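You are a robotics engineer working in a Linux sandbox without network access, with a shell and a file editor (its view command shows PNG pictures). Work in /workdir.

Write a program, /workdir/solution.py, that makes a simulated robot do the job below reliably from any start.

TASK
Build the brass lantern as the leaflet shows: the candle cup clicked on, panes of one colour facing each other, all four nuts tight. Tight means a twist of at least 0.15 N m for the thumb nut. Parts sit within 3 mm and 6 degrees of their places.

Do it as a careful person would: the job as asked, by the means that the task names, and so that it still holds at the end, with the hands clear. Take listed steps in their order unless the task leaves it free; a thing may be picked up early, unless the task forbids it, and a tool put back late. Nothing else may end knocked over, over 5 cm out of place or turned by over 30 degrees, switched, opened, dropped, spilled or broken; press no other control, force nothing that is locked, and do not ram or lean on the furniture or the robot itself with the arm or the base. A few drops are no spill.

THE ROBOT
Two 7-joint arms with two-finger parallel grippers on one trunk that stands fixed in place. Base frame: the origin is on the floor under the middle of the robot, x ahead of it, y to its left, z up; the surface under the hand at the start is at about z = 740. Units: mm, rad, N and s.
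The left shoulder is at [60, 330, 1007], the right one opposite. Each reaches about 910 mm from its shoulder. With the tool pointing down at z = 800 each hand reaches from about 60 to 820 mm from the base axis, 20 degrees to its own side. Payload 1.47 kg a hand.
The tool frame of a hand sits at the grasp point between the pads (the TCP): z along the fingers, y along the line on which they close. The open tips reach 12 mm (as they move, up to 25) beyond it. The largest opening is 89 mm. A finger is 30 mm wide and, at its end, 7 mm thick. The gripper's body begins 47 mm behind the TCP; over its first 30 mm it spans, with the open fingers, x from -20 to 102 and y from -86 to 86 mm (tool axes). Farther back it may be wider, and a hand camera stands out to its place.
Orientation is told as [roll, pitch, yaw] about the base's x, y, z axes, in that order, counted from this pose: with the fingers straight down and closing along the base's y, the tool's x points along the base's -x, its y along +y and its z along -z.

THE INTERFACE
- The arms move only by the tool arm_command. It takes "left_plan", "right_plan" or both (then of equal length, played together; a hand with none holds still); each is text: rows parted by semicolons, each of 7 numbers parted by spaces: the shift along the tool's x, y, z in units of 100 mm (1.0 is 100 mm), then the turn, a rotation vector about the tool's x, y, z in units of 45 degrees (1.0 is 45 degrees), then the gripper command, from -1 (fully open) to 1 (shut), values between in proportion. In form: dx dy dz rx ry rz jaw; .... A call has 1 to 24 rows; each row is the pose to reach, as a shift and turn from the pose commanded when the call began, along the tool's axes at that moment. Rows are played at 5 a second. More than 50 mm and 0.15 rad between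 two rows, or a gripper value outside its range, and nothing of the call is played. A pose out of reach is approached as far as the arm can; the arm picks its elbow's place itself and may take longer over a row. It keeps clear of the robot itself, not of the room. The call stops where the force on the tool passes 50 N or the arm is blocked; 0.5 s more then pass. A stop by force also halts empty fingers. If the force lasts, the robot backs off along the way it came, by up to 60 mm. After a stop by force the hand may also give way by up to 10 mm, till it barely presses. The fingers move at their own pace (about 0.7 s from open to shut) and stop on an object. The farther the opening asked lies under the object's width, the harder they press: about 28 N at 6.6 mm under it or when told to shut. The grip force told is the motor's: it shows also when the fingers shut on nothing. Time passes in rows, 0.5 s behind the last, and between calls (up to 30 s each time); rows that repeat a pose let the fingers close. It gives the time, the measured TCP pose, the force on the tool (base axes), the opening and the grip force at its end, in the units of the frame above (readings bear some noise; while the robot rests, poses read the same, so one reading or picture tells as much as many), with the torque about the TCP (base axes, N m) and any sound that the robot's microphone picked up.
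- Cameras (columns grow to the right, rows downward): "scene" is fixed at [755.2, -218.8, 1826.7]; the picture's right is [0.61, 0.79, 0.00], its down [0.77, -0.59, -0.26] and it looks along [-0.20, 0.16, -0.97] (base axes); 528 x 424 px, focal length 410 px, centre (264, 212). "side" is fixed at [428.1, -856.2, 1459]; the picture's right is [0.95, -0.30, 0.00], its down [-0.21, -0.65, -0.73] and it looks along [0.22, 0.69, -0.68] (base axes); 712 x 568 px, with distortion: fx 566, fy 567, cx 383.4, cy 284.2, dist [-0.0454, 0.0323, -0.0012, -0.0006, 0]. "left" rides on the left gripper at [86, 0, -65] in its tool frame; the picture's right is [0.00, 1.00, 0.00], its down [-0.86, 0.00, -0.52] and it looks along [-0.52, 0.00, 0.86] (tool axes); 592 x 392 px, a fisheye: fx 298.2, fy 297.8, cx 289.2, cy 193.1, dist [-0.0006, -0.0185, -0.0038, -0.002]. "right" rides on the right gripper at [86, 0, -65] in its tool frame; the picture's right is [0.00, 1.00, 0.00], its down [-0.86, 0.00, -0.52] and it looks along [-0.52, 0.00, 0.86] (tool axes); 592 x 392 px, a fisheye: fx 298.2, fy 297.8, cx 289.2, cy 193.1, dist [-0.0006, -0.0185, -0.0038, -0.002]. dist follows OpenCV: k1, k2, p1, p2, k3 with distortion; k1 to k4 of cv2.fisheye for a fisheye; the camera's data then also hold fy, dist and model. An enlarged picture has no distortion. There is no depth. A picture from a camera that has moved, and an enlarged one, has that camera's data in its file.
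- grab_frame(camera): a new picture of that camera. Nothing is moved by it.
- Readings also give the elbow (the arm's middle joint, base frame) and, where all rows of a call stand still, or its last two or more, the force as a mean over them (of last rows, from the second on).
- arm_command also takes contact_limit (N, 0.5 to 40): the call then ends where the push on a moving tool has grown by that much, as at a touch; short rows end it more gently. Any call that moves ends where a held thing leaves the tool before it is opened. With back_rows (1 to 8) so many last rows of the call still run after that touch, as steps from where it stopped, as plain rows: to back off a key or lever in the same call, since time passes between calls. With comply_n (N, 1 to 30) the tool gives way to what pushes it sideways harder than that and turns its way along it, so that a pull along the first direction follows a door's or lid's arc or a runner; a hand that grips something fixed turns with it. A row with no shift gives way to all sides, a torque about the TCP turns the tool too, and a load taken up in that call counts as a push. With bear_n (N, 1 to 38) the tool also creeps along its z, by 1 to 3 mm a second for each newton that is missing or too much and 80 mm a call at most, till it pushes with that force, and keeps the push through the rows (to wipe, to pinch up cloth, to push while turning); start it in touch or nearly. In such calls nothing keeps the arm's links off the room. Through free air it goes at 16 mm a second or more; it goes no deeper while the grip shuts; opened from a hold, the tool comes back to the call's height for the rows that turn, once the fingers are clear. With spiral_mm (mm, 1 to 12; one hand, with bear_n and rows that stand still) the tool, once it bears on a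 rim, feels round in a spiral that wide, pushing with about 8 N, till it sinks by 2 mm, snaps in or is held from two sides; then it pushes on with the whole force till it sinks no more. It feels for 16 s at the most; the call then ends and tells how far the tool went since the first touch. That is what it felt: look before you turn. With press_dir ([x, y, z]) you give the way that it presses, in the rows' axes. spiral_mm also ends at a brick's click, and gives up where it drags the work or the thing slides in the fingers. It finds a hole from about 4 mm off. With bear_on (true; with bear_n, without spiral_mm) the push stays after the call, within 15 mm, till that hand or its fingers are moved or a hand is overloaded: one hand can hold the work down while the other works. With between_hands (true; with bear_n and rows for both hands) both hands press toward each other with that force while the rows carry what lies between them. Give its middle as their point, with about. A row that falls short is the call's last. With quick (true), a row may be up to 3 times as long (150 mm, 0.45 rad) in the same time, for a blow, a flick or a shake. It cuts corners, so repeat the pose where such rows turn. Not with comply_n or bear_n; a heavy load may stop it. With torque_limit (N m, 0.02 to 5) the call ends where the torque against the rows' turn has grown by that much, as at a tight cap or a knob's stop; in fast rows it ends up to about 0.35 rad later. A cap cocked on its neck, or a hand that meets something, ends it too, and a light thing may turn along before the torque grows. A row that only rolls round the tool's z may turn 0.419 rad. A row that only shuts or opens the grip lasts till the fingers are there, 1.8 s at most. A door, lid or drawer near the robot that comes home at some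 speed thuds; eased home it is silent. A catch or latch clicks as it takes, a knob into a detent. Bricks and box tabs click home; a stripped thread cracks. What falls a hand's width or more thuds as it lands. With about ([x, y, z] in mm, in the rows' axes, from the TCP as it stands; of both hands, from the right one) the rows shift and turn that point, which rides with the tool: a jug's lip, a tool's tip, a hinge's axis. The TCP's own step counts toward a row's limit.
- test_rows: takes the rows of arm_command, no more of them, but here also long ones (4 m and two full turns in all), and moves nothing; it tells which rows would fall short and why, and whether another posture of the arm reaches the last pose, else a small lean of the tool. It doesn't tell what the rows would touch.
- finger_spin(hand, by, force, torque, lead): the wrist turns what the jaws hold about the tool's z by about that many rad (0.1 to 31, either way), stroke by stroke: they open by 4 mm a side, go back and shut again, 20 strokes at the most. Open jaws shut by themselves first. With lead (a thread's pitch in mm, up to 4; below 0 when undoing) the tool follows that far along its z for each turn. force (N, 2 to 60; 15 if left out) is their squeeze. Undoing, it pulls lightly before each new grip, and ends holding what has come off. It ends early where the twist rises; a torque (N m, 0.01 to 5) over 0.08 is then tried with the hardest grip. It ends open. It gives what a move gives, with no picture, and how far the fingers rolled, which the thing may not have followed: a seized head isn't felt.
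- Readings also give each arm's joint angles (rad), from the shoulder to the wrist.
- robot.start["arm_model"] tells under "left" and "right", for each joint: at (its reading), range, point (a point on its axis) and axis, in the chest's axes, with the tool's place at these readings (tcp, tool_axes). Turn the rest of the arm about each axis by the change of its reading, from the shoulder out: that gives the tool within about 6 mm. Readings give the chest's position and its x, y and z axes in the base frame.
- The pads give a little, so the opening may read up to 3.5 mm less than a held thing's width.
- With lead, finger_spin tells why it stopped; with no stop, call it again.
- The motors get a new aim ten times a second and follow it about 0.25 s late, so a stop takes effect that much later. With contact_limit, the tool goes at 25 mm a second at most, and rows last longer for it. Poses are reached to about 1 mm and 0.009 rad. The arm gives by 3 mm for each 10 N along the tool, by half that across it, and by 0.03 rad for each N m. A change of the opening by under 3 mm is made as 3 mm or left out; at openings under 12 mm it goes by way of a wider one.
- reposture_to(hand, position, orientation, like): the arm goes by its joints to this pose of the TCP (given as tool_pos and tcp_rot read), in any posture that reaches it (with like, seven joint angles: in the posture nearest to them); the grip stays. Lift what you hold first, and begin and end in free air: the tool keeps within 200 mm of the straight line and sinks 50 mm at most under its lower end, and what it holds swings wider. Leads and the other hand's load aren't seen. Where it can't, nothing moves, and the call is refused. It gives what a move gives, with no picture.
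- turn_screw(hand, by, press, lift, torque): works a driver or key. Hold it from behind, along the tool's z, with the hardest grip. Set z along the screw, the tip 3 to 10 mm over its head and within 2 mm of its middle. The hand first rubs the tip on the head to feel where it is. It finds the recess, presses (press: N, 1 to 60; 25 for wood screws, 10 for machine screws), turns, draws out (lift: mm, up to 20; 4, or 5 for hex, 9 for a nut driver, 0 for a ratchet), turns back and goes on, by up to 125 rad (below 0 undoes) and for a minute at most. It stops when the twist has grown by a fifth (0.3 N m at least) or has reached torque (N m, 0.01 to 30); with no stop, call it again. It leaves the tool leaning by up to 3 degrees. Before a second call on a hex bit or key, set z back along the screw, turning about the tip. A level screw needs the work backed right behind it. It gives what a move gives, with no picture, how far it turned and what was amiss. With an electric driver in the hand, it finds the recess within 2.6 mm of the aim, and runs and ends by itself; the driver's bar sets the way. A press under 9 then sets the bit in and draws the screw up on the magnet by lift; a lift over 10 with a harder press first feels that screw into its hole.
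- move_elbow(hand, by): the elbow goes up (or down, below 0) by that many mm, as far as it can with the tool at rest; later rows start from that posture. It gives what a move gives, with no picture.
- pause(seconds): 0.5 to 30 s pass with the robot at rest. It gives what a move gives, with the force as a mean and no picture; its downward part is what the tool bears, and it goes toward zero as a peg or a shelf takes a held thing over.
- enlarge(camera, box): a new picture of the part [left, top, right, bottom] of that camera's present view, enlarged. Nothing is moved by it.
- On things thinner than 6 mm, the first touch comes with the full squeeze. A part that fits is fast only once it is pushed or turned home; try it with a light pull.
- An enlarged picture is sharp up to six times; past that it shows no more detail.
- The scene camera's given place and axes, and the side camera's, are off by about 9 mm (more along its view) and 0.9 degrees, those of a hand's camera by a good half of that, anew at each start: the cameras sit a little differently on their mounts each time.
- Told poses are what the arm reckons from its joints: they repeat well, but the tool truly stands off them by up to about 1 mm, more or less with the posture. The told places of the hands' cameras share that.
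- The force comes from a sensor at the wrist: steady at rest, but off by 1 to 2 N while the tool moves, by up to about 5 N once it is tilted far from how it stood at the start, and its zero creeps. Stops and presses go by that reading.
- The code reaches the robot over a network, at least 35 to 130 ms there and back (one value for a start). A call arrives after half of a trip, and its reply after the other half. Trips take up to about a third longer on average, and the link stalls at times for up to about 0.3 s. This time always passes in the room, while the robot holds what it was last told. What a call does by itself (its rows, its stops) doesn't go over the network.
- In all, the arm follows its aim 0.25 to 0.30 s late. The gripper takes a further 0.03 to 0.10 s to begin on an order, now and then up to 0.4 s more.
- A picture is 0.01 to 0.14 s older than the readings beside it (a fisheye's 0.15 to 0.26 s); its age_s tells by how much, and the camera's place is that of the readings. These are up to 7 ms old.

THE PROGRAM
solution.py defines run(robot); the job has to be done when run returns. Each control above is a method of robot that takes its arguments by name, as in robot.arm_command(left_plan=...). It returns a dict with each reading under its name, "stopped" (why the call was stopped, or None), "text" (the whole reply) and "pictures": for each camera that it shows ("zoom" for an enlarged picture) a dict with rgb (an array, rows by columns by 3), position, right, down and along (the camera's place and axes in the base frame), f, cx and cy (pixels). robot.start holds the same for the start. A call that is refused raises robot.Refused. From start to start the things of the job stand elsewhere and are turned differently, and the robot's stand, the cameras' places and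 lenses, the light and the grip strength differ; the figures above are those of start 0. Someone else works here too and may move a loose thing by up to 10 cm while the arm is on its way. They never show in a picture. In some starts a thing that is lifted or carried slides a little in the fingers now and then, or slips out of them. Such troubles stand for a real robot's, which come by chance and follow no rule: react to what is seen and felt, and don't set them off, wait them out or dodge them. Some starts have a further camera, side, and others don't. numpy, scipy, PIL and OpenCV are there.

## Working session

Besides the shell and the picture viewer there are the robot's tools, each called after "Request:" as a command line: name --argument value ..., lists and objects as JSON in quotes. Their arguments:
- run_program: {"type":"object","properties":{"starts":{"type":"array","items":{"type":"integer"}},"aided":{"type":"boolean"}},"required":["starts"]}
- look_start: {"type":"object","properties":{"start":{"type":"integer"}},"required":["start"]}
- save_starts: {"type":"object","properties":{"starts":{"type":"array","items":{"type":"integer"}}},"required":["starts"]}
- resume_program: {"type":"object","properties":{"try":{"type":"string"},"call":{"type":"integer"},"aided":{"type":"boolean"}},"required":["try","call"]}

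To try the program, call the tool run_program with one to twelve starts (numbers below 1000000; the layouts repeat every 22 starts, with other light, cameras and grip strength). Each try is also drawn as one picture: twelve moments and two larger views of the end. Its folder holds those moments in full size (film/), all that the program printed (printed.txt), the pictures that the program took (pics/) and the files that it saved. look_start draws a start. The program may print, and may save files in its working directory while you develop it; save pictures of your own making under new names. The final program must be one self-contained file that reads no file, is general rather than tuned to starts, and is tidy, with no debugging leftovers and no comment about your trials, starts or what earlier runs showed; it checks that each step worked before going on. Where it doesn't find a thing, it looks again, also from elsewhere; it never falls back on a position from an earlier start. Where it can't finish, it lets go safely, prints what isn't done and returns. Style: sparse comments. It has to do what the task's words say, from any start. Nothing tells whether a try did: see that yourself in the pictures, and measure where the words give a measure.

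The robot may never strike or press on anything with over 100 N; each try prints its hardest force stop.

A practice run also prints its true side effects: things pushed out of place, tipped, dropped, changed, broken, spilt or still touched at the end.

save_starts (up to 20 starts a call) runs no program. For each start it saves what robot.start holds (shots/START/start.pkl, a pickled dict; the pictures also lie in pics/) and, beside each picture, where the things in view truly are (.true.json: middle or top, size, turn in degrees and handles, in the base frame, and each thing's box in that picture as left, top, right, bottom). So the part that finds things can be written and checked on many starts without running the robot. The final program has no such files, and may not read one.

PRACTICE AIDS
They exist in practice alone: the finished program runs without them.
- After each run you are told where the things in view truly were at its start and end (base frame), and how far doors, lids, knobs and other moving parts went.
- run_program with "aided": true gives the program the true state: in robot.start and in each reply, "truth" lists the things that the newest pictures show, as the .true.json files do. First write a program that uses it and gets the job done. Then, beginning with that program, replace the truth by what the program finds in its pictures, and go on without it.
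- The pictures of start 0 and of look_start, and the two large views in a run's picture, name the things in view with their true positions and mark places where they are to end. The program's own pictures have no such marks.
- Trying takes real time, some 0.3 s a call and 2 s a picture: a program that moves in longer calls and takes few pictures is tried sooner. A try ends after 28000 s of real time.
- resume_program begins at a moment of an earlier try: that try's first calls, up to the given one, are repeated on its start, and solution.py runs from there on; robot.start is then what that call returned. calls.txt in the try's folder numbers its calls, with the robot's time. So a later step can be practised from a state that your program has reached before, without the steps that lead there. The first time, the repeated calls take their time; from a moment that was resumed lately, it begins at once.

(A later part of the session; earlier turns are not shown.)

Request:
run_program --starts '[66,67,68,69,70,71,72,73]' --aided true

```text
start 66: the program ran to its end; ended at 1849 s after 708 calls; force stops 7, the hardest at 62 N; side effects: none; picture: runs/023_start66/film.png
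truly, at the start (base frame, mm): lantern foot middle [699.0, -69.0, 816.0], turned 142.0 degrees; short candle middle [612.0, -229.0, 779.0], turned 161.0 degrees; corner post middle [720.0, -293.0, 804.0], turned -90.0 degrees; pierced panel middle [552.0, 132.0, 767.0], turned -84.0 degrees; orange pane middle [537.0, 251.0, 785.0], turned -84.0 degrees; corner post middle [720.0, -227.0, 804.0], turned -90.0 degrees; pierced panel middle [617.0, 139.0, 767.0], turned -84.0 degrees; blue pane middle [606.0, 259.0, 785.0], turned -84.0 degrees; corner post middle [650.0, -227.0, 804.0], turned -90.0 degrees; pierced panel middle [683.0, 146.0, 767.0], turned -84.0 degrees; orange pane middle [668.0, 265.0, 785.0], turned -84.0 degrees; corner post middle [650.0, -293.0, 804.0], turned -90.0 degrees; pierced panel middle [748.0, 154.0, 767.0], turned -84.0 degrees; blue pane middle [733.0, 273.0, 785.0], turned -84.0 degrees; domed roof middle [588.0, -437.0, 786.0], turned 176.0 degrees; candle cup middle [531.0, -258.0, 762.0], turned -16.0 degrees
truly, at the end (base frame, mm): lantern foot middle [688.0, -21.0, 816.0], turned -163.0 degrees; short candle middle [688.0, -21.0, 806.0], turned -92.0 degrees; corner post middle [655.0, -83.0, 819.0], turned 17.0 degrees; pierced panel middle [736.0, -7.0, 782.0], turned -74.0 degrees; orange pane middle [548.0, 327.0, 785.0], turned -91.0 degrees; corner post middle [750.0, -54.0, 819.0], turned 16.0 degrees; pierced panel middle [641.0, -35.0, 782.0], turned 107.0 degrees; blue pane middle [619.0, 326.0, 785.0], turned -91.0 degrees; corner post middle [722.0, 41.0, 819.0], turned 16.0 degrees; pierced panel middle [624.0, 108.0, 742.0], turned -1.0 degrees; orange pane middle [681.0, 324.0, 785.0], turned -91.0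 degrees; corner post middle [626.0, 13.0, 819.0], turned 19.0 degrees; pierced panel middle [703.0, -68.0, 782.0], turned -163.0 degrees; blue pane middle [747.0, 323.0, 785.0], turned -91.0 degrees; domed roof middle [588.0, -437.0, 786.0], turned 176.0 degrees; candle cup middle [688.0, -21.0, 778.0], turned 105.0 degrees
cup tries 1 call 121; panel tries 1 call 255; panel tries 1 call 301; panel tries 19 call 707; Gave up: the fingers missed the panel.
Not fitted: panel, pane, pane, pane, pane.

start 67: the program ran to its end; ended at 1317 s after 589 calls; force stops 0; side effects: none; picture: runs/023_start67/film.png
truly, at the start (base frame, mm): lantern foot middle [692.0, -4.0, 816.0], turned 44.0 degrees; short candle middle [605.0, -163.0, 779.0], turned 134.0 degrees; corner post middle [720.0, -243.0, 804.0], turned -90.0 degrees; pierced panel middle [544.0, 196.0, 767.0], turned -93.0 degrees; orange pane middle [547.0, 316.0, 785.0], turned -93.0 degrees; corner post middle [720.0, -177.0, 804.0], turned -90.0 degrees; pierced panel middle [609.0, 193.0, 767.0], turned -93.0 degrees; blue pane middle [616.0, 313.0, 785.0], turned -93.0 degrees; corner post middle [650.0, -177.0, 804.0], turned -90.0 degrees; pierced panel middle [675.0, 190.0, 767.0], turned -93.0 degrees; orange pane middle [679.0, 310.0, 785.0], turned -93.0 degrees; corner post middle [650.0, -243.0, 804.0], turned -90.0 degrees; pierced panel middle [741.0, 187.0, 767.0], turned -93.0 degrees; blue pane middle [745.0, 307.0, 785.0], turned -93.0 degrees; domed roof middle [682.0, -357.0, 786.0], turned -113.0 degrees; candle cup middle [544.0, -155.0, 762.0], turned 163.0 degrees
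truly, at the end (base frame, mm): lantern foot middle [569.0, -3.0, 816.0], turned 43.0 degrees; short candle middle [569.0, -4.0, 806.0], turned 149.0 degrees; corner post middle [499.0, -1.0, 819.0], turned -47.0 degrees; pierced panel middle [535.0, 33.0, 782.0], turned -137.0 degrees; orange pane middle [533.0, -38.0, 836.0], turned 134.0 degrees; corner post middle [567.0, -74.0, 819.0], turned -48.0 degrees; pierced panel middle [533.0, -38.0, 782.0], turned -47.0 degrees; blue pane middle [535.0, 33.0, 836.0], turned 44.0 degrees; corner post middle [640.0, -5.0, 819.0], turned -45.0 degrees; pierced panel middle [604.0, -40.0, 782.0], turned 43.0 degrees; orange pane middle [606.0, 31.0, 836.0], turned 133.0 degrees; corner post middle [571.0, 67.0, 819.0], turned -43.0 degrees; pierced panel middle [606.0, 30.0, 782.0], turned -47.0 degrees; blue pane middle [604.0, -40.0, 836.0], turned 43.0 degrees; domed roof middle [682.0, -357.0, 786.0], turned -113.0 degrees; candle cup middle [569.0, -3.0, 778.0], turned 175.0 degrees
panel tries 1 call 334; pane tries 2 call 425; pane tries 2 call 514; pane tries 1 call 585; The lantern is built.

start 68: the program ran to its end; ended at 840 s after 416 calls; force stops 0; side effects: none; picture: runs/023_start68/film.png
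truly, at the start (base frame, mm): lantern foot middle [679.0, 33.0, 816.0], turned 89.0 degrees; short candle middle [685.0, -206.0, 779.0], turned 0.0 degrees; corner post middle [720.0, -193.0, 804.0], turned -90.0 degrees; pierced panel middle [539.0, 249.0, 767.0], turned -94.0 degrees; orange pane middle [546.0, 369.0, 785.0], turned -94.0 degrees; corner post middle [720.0, -127.0, 804.0], turned -90.0 degrees; pierced panel middle [605.0, 245.0, 767.0], turned -94.0 degrees; blue pane middle [615.0, 364.0, 785.0], turned -94.0 degrees; corner post middle [650.0, -127.0, 804.0], turned -90.0 degrees; pierced panel middle [671.0, 240.0, 767.0], turned -94.0 degrees; orange pane middle [677.0, 360.0, 785.0], turned -94.0 degrees; corner post middle [650.0, -193.0, 804.0], turned -90.0 degrees; pierced panel middle [737.0, 236.0, 767.0], turned -94.0 degrees; blue pane middle [743.0, 356.0, 785.0], turned -94.0 degrees; domed roof middle [686.0, -450.0, 784.0], turned -68.0 degrees; candle cup middle [560.0, -130.0, 762.0], turned -90.0 degrees
truly, at the end (base frame, mm): lantern foot middle [571.0, 9.0, 816.0], turned 73.0 degrees; short candle middle [571.0, 8.0, 806.0], turned 58.0 degrees; corner post middle [538.0, 71.0, 819.0], turned -16.0 degrees; pierced panel middle [585.0, 57.0, 782.0], turned -17.0 degrees; orange pane middle [524.0, 23.0, 836.0], turned 73.0 degrees; corner post middle [508.0, -24.0, 819.0], turned -18.0 degrees; pierced panel middle [524.0, 24.0, 782.0], turned -108.0 degrees; blue pane middle [586.0, 56.0, 836.0], turned 162.0 degrees; corner post middle [604.0, -54.0, 819.0], turned -107.0 degrees; pierced panel middle [556.0, -39.0, 782.0], turned -17.0 degrees; orange pane middle [619.0, -7.0, 836.0], turned 73.0 degrees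; corner post middle [634.0, 42.0, 819.0], turned -14.0 degrees; pierced panel middle [619.0, -6.0, 782.0], turned -107.0 degrees; blue pane middle [557.0, -40.0, 836.0], turned 162.0 degrees; domed roof middle [686.0, -450.0, 784.0], turned -68.0 degrees; candle cup middle [571.0, 9.0, 778.0], turned -62.0 degrees
pane tries 1 call 344; pane tries 1 call 412; The lantern is built.

start 69: the program ran to its end; ended at 935 s after 456 calls; force stops 0; side effects: none; picture: runs/023_start69/film.png
truly, at the start (base frame, mm): lantern foot middle [727.0, 60.0, 816.0], turned -148.0 degrees; short candle middle [566.0, -150.0, 779.0], turned -119.0 degrees; corner post middle [720.0, -193.0, 804.0], turned -90.0 degrees; pierced panel middle [539.0, 254.0, 767.0], turned -94.0 degrees; orange pane middle [545.0, 374.0, 785.0], turned -94.0 degrees; corner post middle [720.0, -127.0, 804.0], turned -90.0 degrees; pierced panel middle [605.0, 250.0, 767.0], turned -94.0 degrees; blue pane middle [615.0, 369.0, 785.0], turned -94.0 degrees; corner post middle [650.0, -127.0, 804.0], turned -90.0 degrees; pierced panel middle [671.0, 246.0, 767.0], turned -94.0 degrees; orange pane middle [677.0, 365.0, 785.0], turned -94.0 degrees; corner post middle [650.0, -193.0, 804.0], turned -90.0 degrees; pierced panel middle [737.0, 241.0, 767.0], turned -94.0 degrees; blue pane middle [743.0, 361.0, 785.0], turned -94.0 degrees; domed roof middle [667.0, -316.0, 786.0], turned 167.0 degrees; candle cup middle [588.0, -101.0, 762.0], turned -10.0 degrees
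truly, at the end (base frame, mm): lantern foot middle [565.0, 21.0, 816.0], turned -142.0 degrees; short candle middle [565.0, 21.0, 806.0], turned -87.0 degrees; corner post middle [495.0, 30.0, 819.0], turned -52.0 degrees; pierced panel middle [534.0, 61.0, 782.0], turned 38.0 degrees; orange pane middle [526.0, -10.0, 836.0], turned 128.0 degrees; corner post middle [556.0, -50.0, 819.0], turned -55.0 degrees; pierced panel middle [604.0, 51.0, 782.0], turned -52.0 degrees; blue pane middle [535.0, 61.0, 836.0], turned -142.0 degrees; corner post middle [635.0, 11.0, 819.0], turned -52.0 degrees; pierced panel middle [525.0, -10.0, 782.0], turned 128.0 degrees; orange pane middle [605.0, 51.0, 836.0], turned 128.0 degrees; corner post middle [574.0, 91.0, 819.0], turned -52.0 degrees; pierced panel middle [596.0, -19.0, 782.0], turned -142.0 degrees; blue pane middle [597.0, -19.0, 836.0], turned -142.0 degrees; domed roof middle [667.0, -316.0, 786.0], turned 167.0 degrees; candle cup middle [565.0, 21.0, 778.0], turned -76.0 degrees
panel tries 1 call 247; panel tries 1 call 291; panel tries 1 call 344; pane tries 1 call 394; The lantern is built.

start 70: the program ran to its end; ended at 2297 s after 805 calls; force stops 0; side effects: none; picture: runs/023_start70/film.png
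truly, at the start (base frame, mm): lantern foot middle [688.0, -83.0, 816.0], turned -124.0 degrees; short candle middle [572.0, -336.0, 779.0], turned -87.0 degrees; corner post middle [733.0, -332.0, 804.0], turned -87.0 degrees; pierced panel middle [543.0, 110.0, 767.0], turned -91.0 degrees; orange pane middle [544.0, 230.0, 785.0], turned -91.0 degrees; corner post middle [729.0, -266.0, 804.0], turned -87.0 degrees; pierced panel middle [609.0, 108.0, 767.0], turned -91.0 degrees; blue pane middle [614.0, 228.0, 785.0], turned -91.0 degrees; corner post middle [659.0, -270.0, 804.0], turned -87.0 degrees; pierced panel middle [675.0, 107.0, 767.0], turned -91.0 degrees; orange pane middle [676.0, 227.0, 785.0], turned -91.0 degrees; corner post middle [663.0, -336.0, 804.0], turned -87.0 degrees; pierced panel middle [741.0, 105.0, 767.0], turned -91.0 degrees; blue pane middle [742.0, 225.0, 785.0], turned -91.0 degrees; domed roof middle [713.0, -586.0, 784.0], turned 118.0 degrees; candle cup middle [569.0, -278.0, 762.0], turned -87.0 degrees
truly, at the end (base frame, mm): lantern foot middle [568.0, -60.0, 816.0], turned -126.0 degrees; short candle middle [568.0, -60.0, 806.0], turned -48.0 degrees; corner post middle [579.0, -129.0, 819.0], turned -37.0 degrees; pierced panel middle [511.0, 63.0, 749.0], turned -98.0 degrees; orange pane middle [544.0, 230.0, 785.0], turned -91.0 degrees; corner post middle [498.0, -70.0, 819.0], turned -36.0 degrees; pierced panel middle [527.0, -31.0, 782.0], turned -126.0 degrees; blue pane middle [614.0, 228.0, 785.0], turned -91.0 degrees; corner post middle [557.0, 11.0, 819.0], turned -37.0 degrees; pierced panel middle [538.0, -99.0, 782.0], turned -36.0 degrees; orange pane middle [676.0, 227.0, 785.0], turned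 -91.0 degrees; corner post middle [638.0, -49.0, 819.0], turned -36.0 degrees; pierced panel middle [609.0, -90.0, 782.0], turned -126.0 degrees; blue pane middle [742.0, 225.0, 785.0], turned -91.0 degrees; domed roof middle [713.0, -586.0, 784.0], turned 118.0 degrees; candle cup middle [568.0, -60.0, 778.0], turned -93.0 degrees
panel tries 1 call 225; panel tries 19 call 803; Gave up: the panel can't be gripped or pushed.
Not fitted: panel, pane, pane, pane, pane.

start 71: the program ran to its end; ended at 969 s after 472 calls; force stops 0; side effects: none; picture: runs/023_start71/film.png
truly, at the start (base frame, mm): lantern foot middle [674.0, 10.0, 816.0], turned 15.0 degrees; short candle middle [554.0, -240.0, 779.0], turned -86.0 degrees; corner post middle [713.0, -233.0, 804.0], turned -86.0 degrees; pierced panel middle [555.0, 194.0, 767.0], turned -89.0 degrees; orange pane middle [551.0, 314.0, 785.0], turned -89.0 degrees; corner post middle [709.0, -167.0, 804.0], turned -86.0 degrees; pierced panel middle [621.0, 196.0, 767.0], turned -89.0 degrees; blue pane middle [621.0, 316.0, 785.0], turned -89.0 degrees; corner post middle [639.0, -172.0, 804.0], turned -86.0 degrees; pierced panel middle [687.0, 197.0, 767.0], turned -89.0 degrees; orange pane middle [683.0, 317.0, 785.0], turned -89.0 degrees; corner post middle [644.0, -238.0, 804.0], turned -86.0 degrees; pierced panel middle [753.0, 198.0, 767.0], turned -89.0 degrees; blue pane middle [749.0, 318.0, 785.0], turned -89.0 degrees; domed roof middle [726.0, -424.0, 786.0], turned 61.0 degrees; candle cup middle [518.0, -164.0, 762.0], turned -176.0 degrees
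truly, at the end (base frame, mm): lantern foot middle [571.0, 7.0, 816.0], turned 36.0 degrees; short candle middle [572.0, 7.0, 806.0], turned -65.0 degrees; corner post middle [502.0, 18.0, 819.0], turned -56.0 degrees; pierced panel middle [542.0, 47.0, 782.0], turned -144.0 degrees; orange pane middle [531.0, -22.0, 836.0], turned -55.0 degrees; corner post middle [560.0, -63.0, 819.0], turned -55.0 degrees; pierced panel middle [531.0, -22.0, 782.0], turned -54.0 degrees; blue pane middle [601.0, -34.0, 836.0], turned 35.0 degrees; corner post middle [641.0, -5.0, 819.0], turned -54.0 degrees; pierced panel middle [600.0, -34.0, 782.0], turned 35.0 degrees; orange pane middle [612.0, 37.0, 836.0], turned 125.0 degrees; corner post middle [583.0, 77.0, 819.0], turned -50.0 degrees; pierced panel middle [612.0, 36.0, 782.0], turned -54.0 degrees; blue pane middle [543.0, 47.0, 836.0], turned 36.0 degrees; domed roof middle [726.0, -424.0, 786.0], turned 61.0 degrees; candle cup middle [571.0, 7.0, 778.0], turned -156.0 degrees
panel tries 1 call 224; panel tries 1 call 292; pane tries 1 call 381; pane tries 6 call 469; The lantern is built.

start 72: the program ran to its end; ended at 1304 s after 595 calls; force stops 0; side effects: none; picture: runs/023_start72/film.png
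truly, at the start (base frame, mm): lantern foot middle [666.0, 116.0, 816.0], turned -161.0 degrees; short candle middle [601.0, -139.0, 779.0], turned 112.0 degrees; corner post middle [712.0, -139.0, 804.0], turned -87.0 degrees; pierced panel middle [537.0, 301.0, 767.0], turned -93.0 degrees; orange pane middle [542.0, 421.0, 785.0], turned -93.0 degrees; corner post middle [708.0, -73.0, 804.0], turned -87.0 degrees; pierced panel middle [603.0, 298.0, 767.0], turned -93.0 degrees; blue pane middle [611.0, 418.0, 785.0], turned -93.0 degrees; corner post middle [638.0, -77.0, 804.0], turned -87.0 degrees; pierced panel middle [669.0, 295.0, 767.0], turned -93.0 degrees; orange pane middle [673.0, 414.0, 785.0], turned -93.0 degrees; corner post middle [642.0, -143.0, 804.0], turned -87.0 degrees; pierced panel middle [735.0, 291.0, 767.0], turned -93.0 degrees; blue pane middle [739.0, 411.0, 785.0], turned -93.0 degrees; domed roof middle [700.0, -350.0, 786.0], turned 170.0 degrees; candle cup middle [573.0, -67.0, 762.0], turned 157.0 degrees
truly, at the end (base frame, mm): lantern foot middle [576.0, 57.0, 816.0], turned 176.0 degrees; short candle middle [576.0, 57.0, 806.0], turned 108.0 degrees; corner post middle [530.0, 111.0, 819.0], turned -4.0 degrees; pierced panel middle [626.0, 54.0, 782.0], turned 86.0 degrees; orange pane middle [527.0, 62.0, 836.0], turned 86.0 degrees; corner post middle [523.0, 11.0, 819.0], turned -94.0 degrees; pierced panel middle [580.0, 107.0, 782.0], turned 176.0 degrees; blue pane middle [580.0, 107.0, 836.0], turned 176.0 degrees; corner post middle [622.0, 4.0, 819.0], turned -98.0 degrees; pierced panel middle [527.0, 62.0, 782.0], turned -94.0 degrees; orange pane middle [627.0, 54.0, 836.0], turned 86.0 degrees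; corner post middle [630.0, 104.0, 819.0], turned -92.0 degrees; pierced panel middle [572.0, 8.0, 782.0], turned -4.0 degrees; blue pane middle [573.0, 8.0, 836.0], turned 176.0 degrees; domed roof middle [700.0, -350.0, 786.0], turned 170.0 degrees; candle cup middle [576.0, 57.0, 778.0], turned 139.0 degrees
panel tries 1 call 224; panel tries 1 call 322; pane tries 1 call 371; pane tries 6 call 593; The lantern is built.

start 73: the program ran to its end; ended at 6534 s after 2403 calls; force stops 0; side effects: none; picture: runs/023_start73/film.png
truly, at the start (base frame, mm): lantern foot middle [732.0, -29.0, 816.0], turned -10.0 degrees; short candle middle [590.0, -169.0, 779.0], turned 54.0 degrees; corner post middle [706.0, -237.0, 804.0], turned -87.0 degrees; pierced panel middle [543.0, 214.0, 767.0], turned -95.0 degrees; orange pane middle [551.0, 334.0, 785.0], turned -95.0 degrees; corner post middle [702.0, -172.0, 804.0], turned -87.0 degrees; pierced panel middle [609.0, 209.0, 767.0], turned -95.0 degrees; blue pane middle [620.0, 328.0, 785.0], turned -95.0 degrees; corner post middle [633.0, -176.0, 804.0], turned -87.0 degrees; pierced panel middle [674.0, 203.0, 767.0], turned -95.0 degrees; orange pane middle [682.0, 323.0, 785.0], turned -95.0 degrees; corner post middle [636.0, -242.0, 804.0], turned -87.0 degrees; pierced panel middle [740.0, 198.0, 767.0], turned -95.0 degrees; blue pane middle [748.0, 318.0, 785.0], turned -95.0 degrees; domed roof middle [680.0, -381.0, 786.0], turned -87.0 degrees; candle cup middle [527.0, -200.0, 762.0], turned -84.0 degrees
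truly, at the end (base frame, mm): lantern foot middle [569.0, -5.0, 816.0], turned -46.0 degrees; short candle middle [590.0, -169.0, 779.0], turned 54.0 degrees; corner post middle [706.0, -237.0, 804.0], turned -87.0 degrees; pierced panel middle [543.0, 214.0, 767.0], turned -95.0 degrees; orange pane middle [551.0, 334.0, 785.0], turned -95.0 degrees; corner post middle [702.0, -172.0, 804.0], turned -87.0 degrees; pierced panel middle [609.0, 209.0, 767.0], turned -95.0 degrees; blue pane middle [620.0, 328.0, 785.0], turned -95.0 degrees; corner post middle [633.0, -176.0, 804.0], turned -87.0 degrees; pierced panel middle [674.0, 203.0, 767.0], turned -95.0 degrees; orange pane middle [682.0, 323.0, 785.0], turned -95.0 degrees; corner post middle [636.0, -242.0, 804.0], turned -87.0 degrees; pierced panel middle [740.0, 198.0, 767.0], turned -95.0 degrees; blue pane middle [748.0, 318.0, 785.0], turned -95.0 degrees; domed roof middle [680.0, -381.0, 786.0], turned -87.0 degrees; candle cup middle [527.0, -200.0, 762.0], turned -84.0 degrees
cup tries 19 call 2401; Gave up: no cup is to be found.
Not fitted: cup, candle, post, post, post, post, panel, panel, panel, panel, pane, pane, pane, pane.
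```

```bash
cd /workdir; cat dev/lg.py; grep -v '^  #' runs/023_start73/log.txt | cut -c1-230 | head -120
```

```text
import sys,re
run,a,b=sys.argv[1],int(sys.argv[2]),int(sys.argv[3]); kind=sys.argv[4]; full=len(sys.argv)>5
n=0
for l in open(f'/workdir/runs/{run}/log.txt'):
    m=re.match(r'  #(\d+)',l)
    if m: n=int(m[1])
    if not a<=n<=b: continue
    l=l.rstrip().replace(', ',',')
    if m:
        if full: print(re.sub(r' q\[.*?\]| T\[.*?\]| e\[.*$','',l)[:200])
    elif l.startswith('    P'):
        if f'P {kind} ' in l and (full or 'prop' in l or not re.search(r'tilt [0-4] ',l)): print(l[:150])
    elif re.match(r'MISHAP|  INJ|  sight|  confirm|  take|  set_aside|  shove',l) or (full and not l.startswith(('===','  plan'))): print(l[:175])
=== saved reg32 call 32 time 79.7 real 86 cpu 3 rss 209
  inspect [598.0, -528.0, 755.0] [('nut', '', 0.75, 0.46, 't90'), ('cup', '', 0.43, 0.12, 't90')] 
  inspect [791.0, -385.0, 755.0] [('nut', '', 0.69, 0.46, 't89'), ('cup', '', 0.4, 0.07, 't91')] 
  inspect [526.0, -200.0, 765.0] [('cup', '', 0.69, 0.34, 't1'), ('nut', '', 0.66, 0.41, 't2')] truth d[-0.7, -0.3, 2.9] yaw -84.0 tilt 0 z[749.0, 776.0]
  inspect [577.0, -442.0, 764.0] [('nut', '', 0.66, 0.47, 't90'), ('cup', '', 0.48, 0.17, 't90')] 
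  inspect [561.0, -285.0, 768.0] [('cup', '', 0.47, 0.13, 't91')] truth d[33.8, -85.0, 5.8] yaw -84.0 tilt 0 z[749.0, 776.0]
  inspect [894.0, -340.0, 760.0] [('cup', '', 0.41, 0.14, 't90')] truth d[367.4, -139.8, -2.3] yaw -84.0 tilt 0 z[749.0, 776.0]
  register post 167.8s
    P board wood  [635.1, -308.2, 762.5] 1.08 tilt 0 
    P rack wood  [646.1, 265.8, 751.5] 0.64 tilt 0 
    P foot brass  [731.5, -28.5, 815.7] 0.74 tilt 0 truth d[-0.5, 0.5, -0.3] yaw -10.0 tilt 0 z[740.0, 892.0]
    P roof brass  [679.6, -381.2, 786.7] 0.82 tilt 0 truth d[-0.4, -0.2, 0.7] yaw -87.0 tilt 0 z[749.0, 823.0]
    P post dark  [632.3, -175.4, 803.7] 0.80 tilt 0 truth d[-0.7, 0.6, -0.3] yaw -87.0 tilt 0 z[749.0, 859.0]
    P post dark  [636.2, -241.8, 804.6] 0.76 tilt 1 truth d[0.2, 0.2, 0.6] yaw -87.0 tilt 0 z[749.0, 859.0]
    P post dark  [705.9, -238.2, 804.8] 0.75 tilt 0 truth d[-0.1, -1.2, 0.8] yaw -87.0 tilt 0 z[749.0, 859.0]
    P post dark  [702.1, -171.6, 803.9] 0.74 tilt 0 truth d[0.1, 0.4, -0.1] yaw -87.0 tilt 0 z[749.0, 859.0]
    P candle white  [589.9, -168.7, 779.1] 0.92 tilt 0 truth d[-0.1, 0.3, 0.1] yaw 54.0 tilt 0 z[749.0, 809.0]
    P pane blue  [749.6, 317.8, 785.0] 0.75 tilt 0 truth d[1.6, -0.2, 0.0] yaw -95.0 tilt 3 z[749.0, 822.0]
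    P pane blue  [618.0, 328.3, 785.0] 0.74 tilt 0 truth d[-2.0, 0.3, 0.0] yaw -95.0 tilt 3 z[749.0, 822.0]
    P pane orange  [552.2, 333.5, 785.0] 0.84 tilt 0 truth d[1.2, -0.5, 0.0] yaw -95.0 tilt 3 z[749.0, 822.0]
    P pane orange  [683.8, 323.0, 785.0] 0.62 tilt 0 truth d[1.8, 0.0, 0.0] yaw -95.0 tilt 3 z[749.0, 822.0]
    P panel brass  [674.3, 203.4, 767.0] 0.66 tilt 0 truth d[0.3, 0.4, 0.0] yaw -95.0 tilt 0 z[749.0, 785.0]
    P panel brass  [608.5, 208.7, 767.0] 0.63 tilt 0 truth d[-0.5, -0.3, 0.0] yaw -95.0 tilt 0 z[749.0, 785.0]
    P panel brass  [740.0, 198.1, 767.0] 0.61 tilt 0 truth d[0.0, 0.1, 0.0] yaw -95.0 tilt 0 z[749.0, 785.0]
    P panel brass  [542.7, 213.9, 767.0] 0.58 tilt 0 truth d[-0.3, -0.1, 0.0] yaw -95.0 tilt 0 z[749.0, 785.0]
    P nut brass  [598.2, -528.3, 754.7] 0.46 tilt 90 
    P nut brass  [791.0, -384.8, 754.6] 0.46 tilt 89 
    P nut brass  [526.9, -199.9, 767.6] 0.41 tilt 2 
    P nut brass  [576.8, -441.6, 764.0] 0.47 tilt 90 
    missing [('cup', 'brass', 1)]
=== saved reg103 call 103 time 272.9 real 333 cpu 25 rss 439
  lantern [731.4, -28.3, 739.8] R[0.1, -0.0, 79.6] score 0.54 step [0.0, 0.0, 0.1] [0.04, -0.09, -0.04] truth d[-0.5, 0.5, -0.3] yaw -10.0 tilt 0 z[740.0, 892.0]
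  inspect [544.0, -277.0, 769.0] [('cup', '', 0.53, 0.15, 't92')] truth d[17.5, -77.4, 6.5] yaw -84.0 tilt 0 z[749.0, 776.0]
  inspect [900.0, -285.0, 765.0] [('cup', 'p', 0.49, 0.13, 't86'), ('cup', '', 0.42, 0.16, 't91')] truth d[373.5, -84.7, 2.7] yaw -84.0 tilt 0 z[749.0, 776.0]
  inspect [878.0, -150.0, 780.0] [('cup', 'p', 0.45, 0.06, 't139')] truth d[350.7, 49.7, 17.7] yaw -84.0 tilt 0 z[749.0, 776.0]
  inspect [875.0, -187.0, 782.0] [('cup', 'p', 0.43, 0.06, 't144'), ('cup', 'p', 0.42, 0.06, 't145'), ('cup', 'p', 0.41, 0.05, 't145'), ('cup', 'p', 0.41, 0.04, 't142')] truth d[348.3, 13.1, 20.4] yaw -84.0 tilt 0 z[749.0, 776.0]
  inspect [895.0, -340.0, 759.0] [('cup', '', 0.37, 0.14, 't90')] truth d[367.7, -140.2, -2.6] yaw -84.0 tilt 0 z[749.0, 776.0]
  register post 122.9s
    P board wood  [635.4, -308.6, 762.5] 0.81 tilt 0 
    P rack wood  [646.2, 265.7, 751.5] 0.50 tilt 0 
    P foot brass  [731.5, -28.5, 815.8] 0.74 tilt 0 truth d[-0.5, 0.5, -0.2] yaw -10.0 tilt 0 z[740.0, 892.0]
    P roof brass  [679.9, -381.0, 787.0] 0.57 tilt 0 truth d[-0.1, 0.0, 1.0] yaw -87.0 tilt 0 z[749.0, 823.0]
    P post dark  [631.9, -175.6, 803.7] 0.50 tilt 0 truth d[-1.1, 0.4, -0.3] yaw -87.0 tilt 0 z[749.0, 859.0]
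    P post dark  [636.1, -242.4, 805.0] 0.47 tilt 0 truth d[0.1, -0.4, 1.0] yaw -87.0 tilt 0 z[749.0, 859.0]
    P post dark  [705.7, -238.4, 805.1] 0.46 tilt 0 truth d[-0.3, -1.4, 1.1] yaw -87.0 tilt 0 z[749.0, 859.0]
    P post dark  [702.4, -172.4, 801.9] 0.46 tilt 0 truth d[0.4, -0.4, -2.1] yaw -87.0 tilt 0 z[749.0, 859.0]
    P candle white  [589.4, -168.9, 779.0] 0.60 tilt 0 truth d[-0.6, 0.1, -0.0] yaw 54.0 tilt 0 z[749.0, 809.0]
    P pane blue  [747.9, 317.3, 784.7] 0.66 tilt 4 truth d[-0.1, -0.7, -0.3] yaw -95.0 tilt 3 z[749.0, 822.0]
    P pane blue  [619.6, 327.9, 784.3] 0.66 tilt 3 truth d[-0.4, -0.1, -0.7] yaw -95.0 tilt 3 z[749.0, 822.0]
    P pane orange  [550.1, 334.1, 785.3] 0.47 tilt 5 truth d[-0.9, 0.1, 0.3] yaw -95.0 tilt 3 z[749.0, 822.0]
    P pane orange  [682.3, 322.3, 784.5] 0.48 tilt 3 truth d[0.3, -0.7, -0.5] yaw -95.0 tilt 3 z[749.0, 822.0]
    P panel brass  [674.0, 203.4, 767.2] 0.49 tilt 0 truth d[0.0, 0.4, 0.2] yaw -95.0 tilt 0 z[749.0, 785.0]
    P panel brass  [608.4, 208.8, 767.3] 0.46 tilt 0 truth d[-0.6, -0.2, 0.3] yaw -95.0 tilt 0 z[749.0, 785.0]
    P panel brass  [739.8, 198.0, 767.1] 0.45 tilt 1 truth d[-0.2, -0.0, 0.1] yaw -95.0 tilt 0 z[749.0, 785.0]
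    P panel brass  [542.5, 214.4, 767.3] 0.43 tilt 0 truth d[-0.5, 0.4, 0.3] yaw -95.0 tilt 0 z[749.0, 785.0]
    P nut brass  [598.1, -527.7, 752.8] 0.40 tilt 90 
    P nut brass  [787.0, -385.0, 754.7] 0.42 tilt 0 
    P nut brass  [523.0, -200.3, 766.3] 0.46 tilt 1 
    P nut brass  [577.1, -441.2, 762.5] 0.35 tilt 90 
    missing [('cup', 'brass', 1)]
=== saved reg168 call 168 time 451.9 real 510 cpu 50 rss 520
  lantern [731.6, -28.4, 739.8] R[0.1, -0.0, 79.6] score 0.53 step [-0.0, -0.1, 0.1] [0.02, -0.07, -0.02] truth d[-0.5, 0.5, -0.2] yaw -10.0 tilt 0 z[740.0, 892.0]
  inspect [557.0, -282.0, 767.0] [('cup', '', 0.52, 0.1, 't90')] truth d[29.9, -81.7, 5.1] yaw -84.0 tilt 0 z[749.0, 776.0]
  inspect [894.0, -340.0, 760.0] [('cup', '', 0.39, 0.16, 't90')] truth d[367.2, -140.3, -1.7] yaw -84.0 tilt 0 z[749.0, 776.0]
  inspect [885.0, -294.0, 759.0] [('cup', '', 0.38, 0.18, 't90')] truth d[358.3, -94.3, -2.6] yaw -84.0 tilt 0 z[749.0, 776.0]
  register post 83.6s
    P board wood  [635.6, -308.7, 762.5] 0.80 tilt 0 
    P rack wood  [646.2, 265.8, 751.5] 0.48 tilt 0 
    P foot brass  [731.6, -28.5, 815.8] 0.74 tilt 0 truth d[-0.4, 0.5, -0.2] yaw -10.0 tilt 0 z[740.0, 892.0]
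    P roof brass  [679.9, -381.0, 787.2] 0.56 tilt 0 truth d[-0.1, 0.0, 1.2] yaw -87.0 tilt 0 z[749.0, 823.0]
    P post dark  [632.1, -175.4, 804.1] 0.45 tilt 0 truth d[-0.9, 0.6, 0.1] yaw -87.0 tilt 0 z[749.0, 859.0]
    P post dark  [636.0, -242.6, 805.4] 0.47 tilt 0 truth d[-0.0, -0.6, 1.4] yaw -87.0 tilt 0 z[749.0, 859.0]
    P post dark  [705.8, -238.2, 804.9] 0.46 tilt 0 truth d[-0.2, -1.2, 0.9] yaw -87.0 tilt 0 z[749.0, 859.0]
    P post dark  [702.6, -172.2, 802.2] 0.45 tilt 0 truth d[0.6, -0.2, -1.8] yaw -87.0 tilt 0 z[749.0, 859.0]
    P candle white  [589.0, -169.2, 778.1] 0.63 tilt 0 truth d[-1.0, -0.2, -0.9] yaw 54.0 tilt 0 z[749.0, 809.0]
    P pane blue  [747.9, 317.5, 784.7] 0.70 tilt 4 truth d[-0.1, -0.5, -0.3] yaw -95.0 tilt 3 z[749.0, 822.0]
    P pane blue  [619.7, 328.1, 784.4] 0.67 tilt 3 truth d[-0.3, 0.1, -0.6] yaw -95.0 tilt 3 z[749.0, 822.0]
    P pane orange  [550.1, 333.3, 785.4] 0.52 tilt 5 truth d[-0.9, -0.7, 0.4] yaw -95.0 tilt 3 z[749.0, 822.0]
    P pane orange  [682.3, 322.7, 784.7] 0.50 tilt 3 truth d[0.3, -0.3, -0.3] yaw -95.0 tilt 3 z[749.0, 822.0]
    P panel brass  [674.5, 203.5, 767.3] 0.47 tilt 1 truth d[0.5, 0.5, 0.3] yaw -95.0 tilt 0 z[749.0, 785.0]
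    P panel brass  [608.5, 209.0, 767.7] 0.46 tilt 0 truth d[-0.5, -0.0, 0.7] yaw -95.0 tilt 0 z[749.0, 785.0]
    P panel brass  [739.8, 197.9, 767.3] 0.46 tilt 1 truth d[-0.2, -0.1, 0.3] yaw -95.0 tilt 0 z[749.0, 785.0]
    P panel brass  [542.7, 214.7, 767.4] 0.43 tilt 0 truth d[-0.3, 0.7, 0.4] yaw -95.0 tilt 0 z[749.0, 785.0]
    P nut brass  [598.2, -527.9, 752.5] 0.40 tilt 90 
    P nut brass  [787.2, -384.8, 754.1] 0.43 tilt 0 
    P nut brass  [523.3, -200.0, 766.7] 0.46 tilt 2 
    P nut brass  [577.2, -441.4, 762.6] 0.35 tilt 90 
    missing [('cup', 'brass', 1)]
STEP 0 <lambda> ()
=== saved <la0 call 188 time 525.5 real 594 cpu 75 rss 547
STEP 0 fetch_foot ()
=== saved fet0 call 188 time 525.5 real 594 cpu 75 rss 547
  lantern [730.8, -28.8, 740.1] R[0.1, -0.0, 79.7] score 0.62 step [-0.4, 0.7, 0.2] [0.03, -0.07, 0.08] truth d[-0.4, 0.5, -0.2] yaw -10.0 tilt 0 z[740.0, 892.0]
  feel -> 0.06525764119410739 1.5s
  lantern [571.1, -19.3, 740.7] R[0.1, 0.1, 42.3] score 0.53 step [0.0, 0.1, 0.1] [0.1, 0.05, 0.02] truth d[-1.7, 0.5, 0.5] yaw -48.0 tilt 0 z[740.0, 892.0]
  lantern [571.2, -20.4, 739.8] R[0.1, 0.0, 42.2] score 0.61 step [-0.8, -0.9, -0.9] [0.12, -0.04, -0.05] truth d[-1.8, 0.7, 0.7] yaw -48.0 tilt 0 z[740.0, 892.0]
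  feel -> -0.10758411956473239 1.4s
  lantern [567.8, -4.7, 740.1] R[0.2, -0.0, 43.8] score 0.56 step [0.0, 0.1, 0.0] [0.18, -0.11, -0.02] truth d[-1.1, 0.1, 0.1] yaw -46.0 tilt 0 z[740.0, 892.0]
STEP 0 fit_next ()
=== saved fit0 call 206 time 556.5 real 622 cpu 76 rss 547
=== saved reg236 call 236 time 626.3 real 668 cpu 76 rss 547
  lantern [568.5, -4.2, 739.8] R[-0.0, -0.2, 43.9] score 0.58 step [0.8, 0.3, -0.3] [-0.09, -0.19, 0.13] truth d[-1.1, 0.1, 0.1] yaw -46.0 tilt 0 z[740.0, 892.0]
  inspect [564.0, -286.0, 767.0] [('cup', '', 0.51, 0.1, 't90'), ('cup', 'p', 0.03, -0.34, 't35'), ('cup', 'p', -0.0, -0.34, 't29'), ('cup', 'p', -0.02, -0.4, 't35'), ('cup', 'p', -0.02, -0.4, 't35'), ('cup', 'p', -0.02, -0.41, 't
  inspect [896.0, -341.0, 758.0] [('cup', 'p', 0.41, 0.01, 't146'), ('cup', 'p', 0.4, 0.0, 't150'), ('cup', '', 0.39, 0.11, 't90')] truth d[369.2, -140.6, -3.6] yaw -84.0 tilt 0 z[749.0, 776.0]
  inspect [893.0, -288.0, 759.0] [('cup', '', 0.37, 0.14, 't91'), ('cup', 'p', 0.03, -0.16, 't150')] truth d[366.1, -88.4, -3.3] yaw -84.0 tilt 0 z[749.0, 776.0]
  register post 57.4s
    P board wood  [635.1, -308.4, 762.5] 0.80 tilt 0 
    P rack wood  [646.1, 265.9, 751.5] 0.51 tilt 0 
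    P foot brass  [568.2, -4.3, 815.8] 0.74 tilt 0 truth d[-0.8, 0.7, -0.2] yaw -46.0 tilt 0 z[740.0, 892.0]
    P roof brass  [679.5, -381.3, 786.4] 0.59 tilt 0 truth d[-0.5, -0.3, 0.4] yaw -87.0 tilt 0 z[749.0, 823.0]
    P post dark  [632.1, -175.4, 803.7] 0.53 tilt 0 truth d[-0.9, 0.6, -0.3] yaw -87.0 tilt 0 z[749.0, 859.0]
    P post dark  [636.2, -242.0, 803.9] 0.48 tilt 0 truth d[0.2, -0.0, -0.1] yaw -87.0 tilt 0 z[749.0, 859.0]
    P post dark  [705.7, -238.7, 804.5] 0.49 tilt 0 truth d[-0.3, -1.7, 0.5] yaw -87.0 tilt 0 z[749.0, 859.0]
    P post dark  [701.9, -172.6, 803.6] 0.45 tilt 1 truth d[-0.1, -0.6, -0.4] yaw -87.0 tilt 0 z[749.0, 859.0]
    P candle white  [589.4, -168.8, 778.9] 0.61 tilt 0 truth d[-0.6, 0.2, -0.1] yaw 54.0 tilt 0 z[749.0, 809.0]
    P pane blue  [747.6, 317.3, 785.0] 0.65 tilt 3 truth d[-0.4, -0.7, 0.0] yaw -95.0 tilt 3 z[749.0, 822.0]
    P pane blue  [619.5, 328.2, 784.2] 0.62 tilt 3 truth d[-0.5, 0.2, -0.8] yaw -95.0 tilt 3 z[749.0, 822.0]
    P pane orange  [550.0, 334.0, 785.2] 0.55 tilt 5 truth d[-1.0, -0.0, 0.2] yaw -95.0 tilt 3 z[749.0, 822.0]
    P pane orange  [682.2, 322.8, 784.7] 0.46 tilt 3 truth d[0.2, -0.2, -0.3] yaw -95.0 tilt 3 z[749.0, 822.0]
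    P panel brass  [674.0, 203.1, 767.5] 0.43 tilt 0 truth d[-0.0, 0.1, 0.5] yaw -95.0 tilt 0 z[749.0, 785.0]
```

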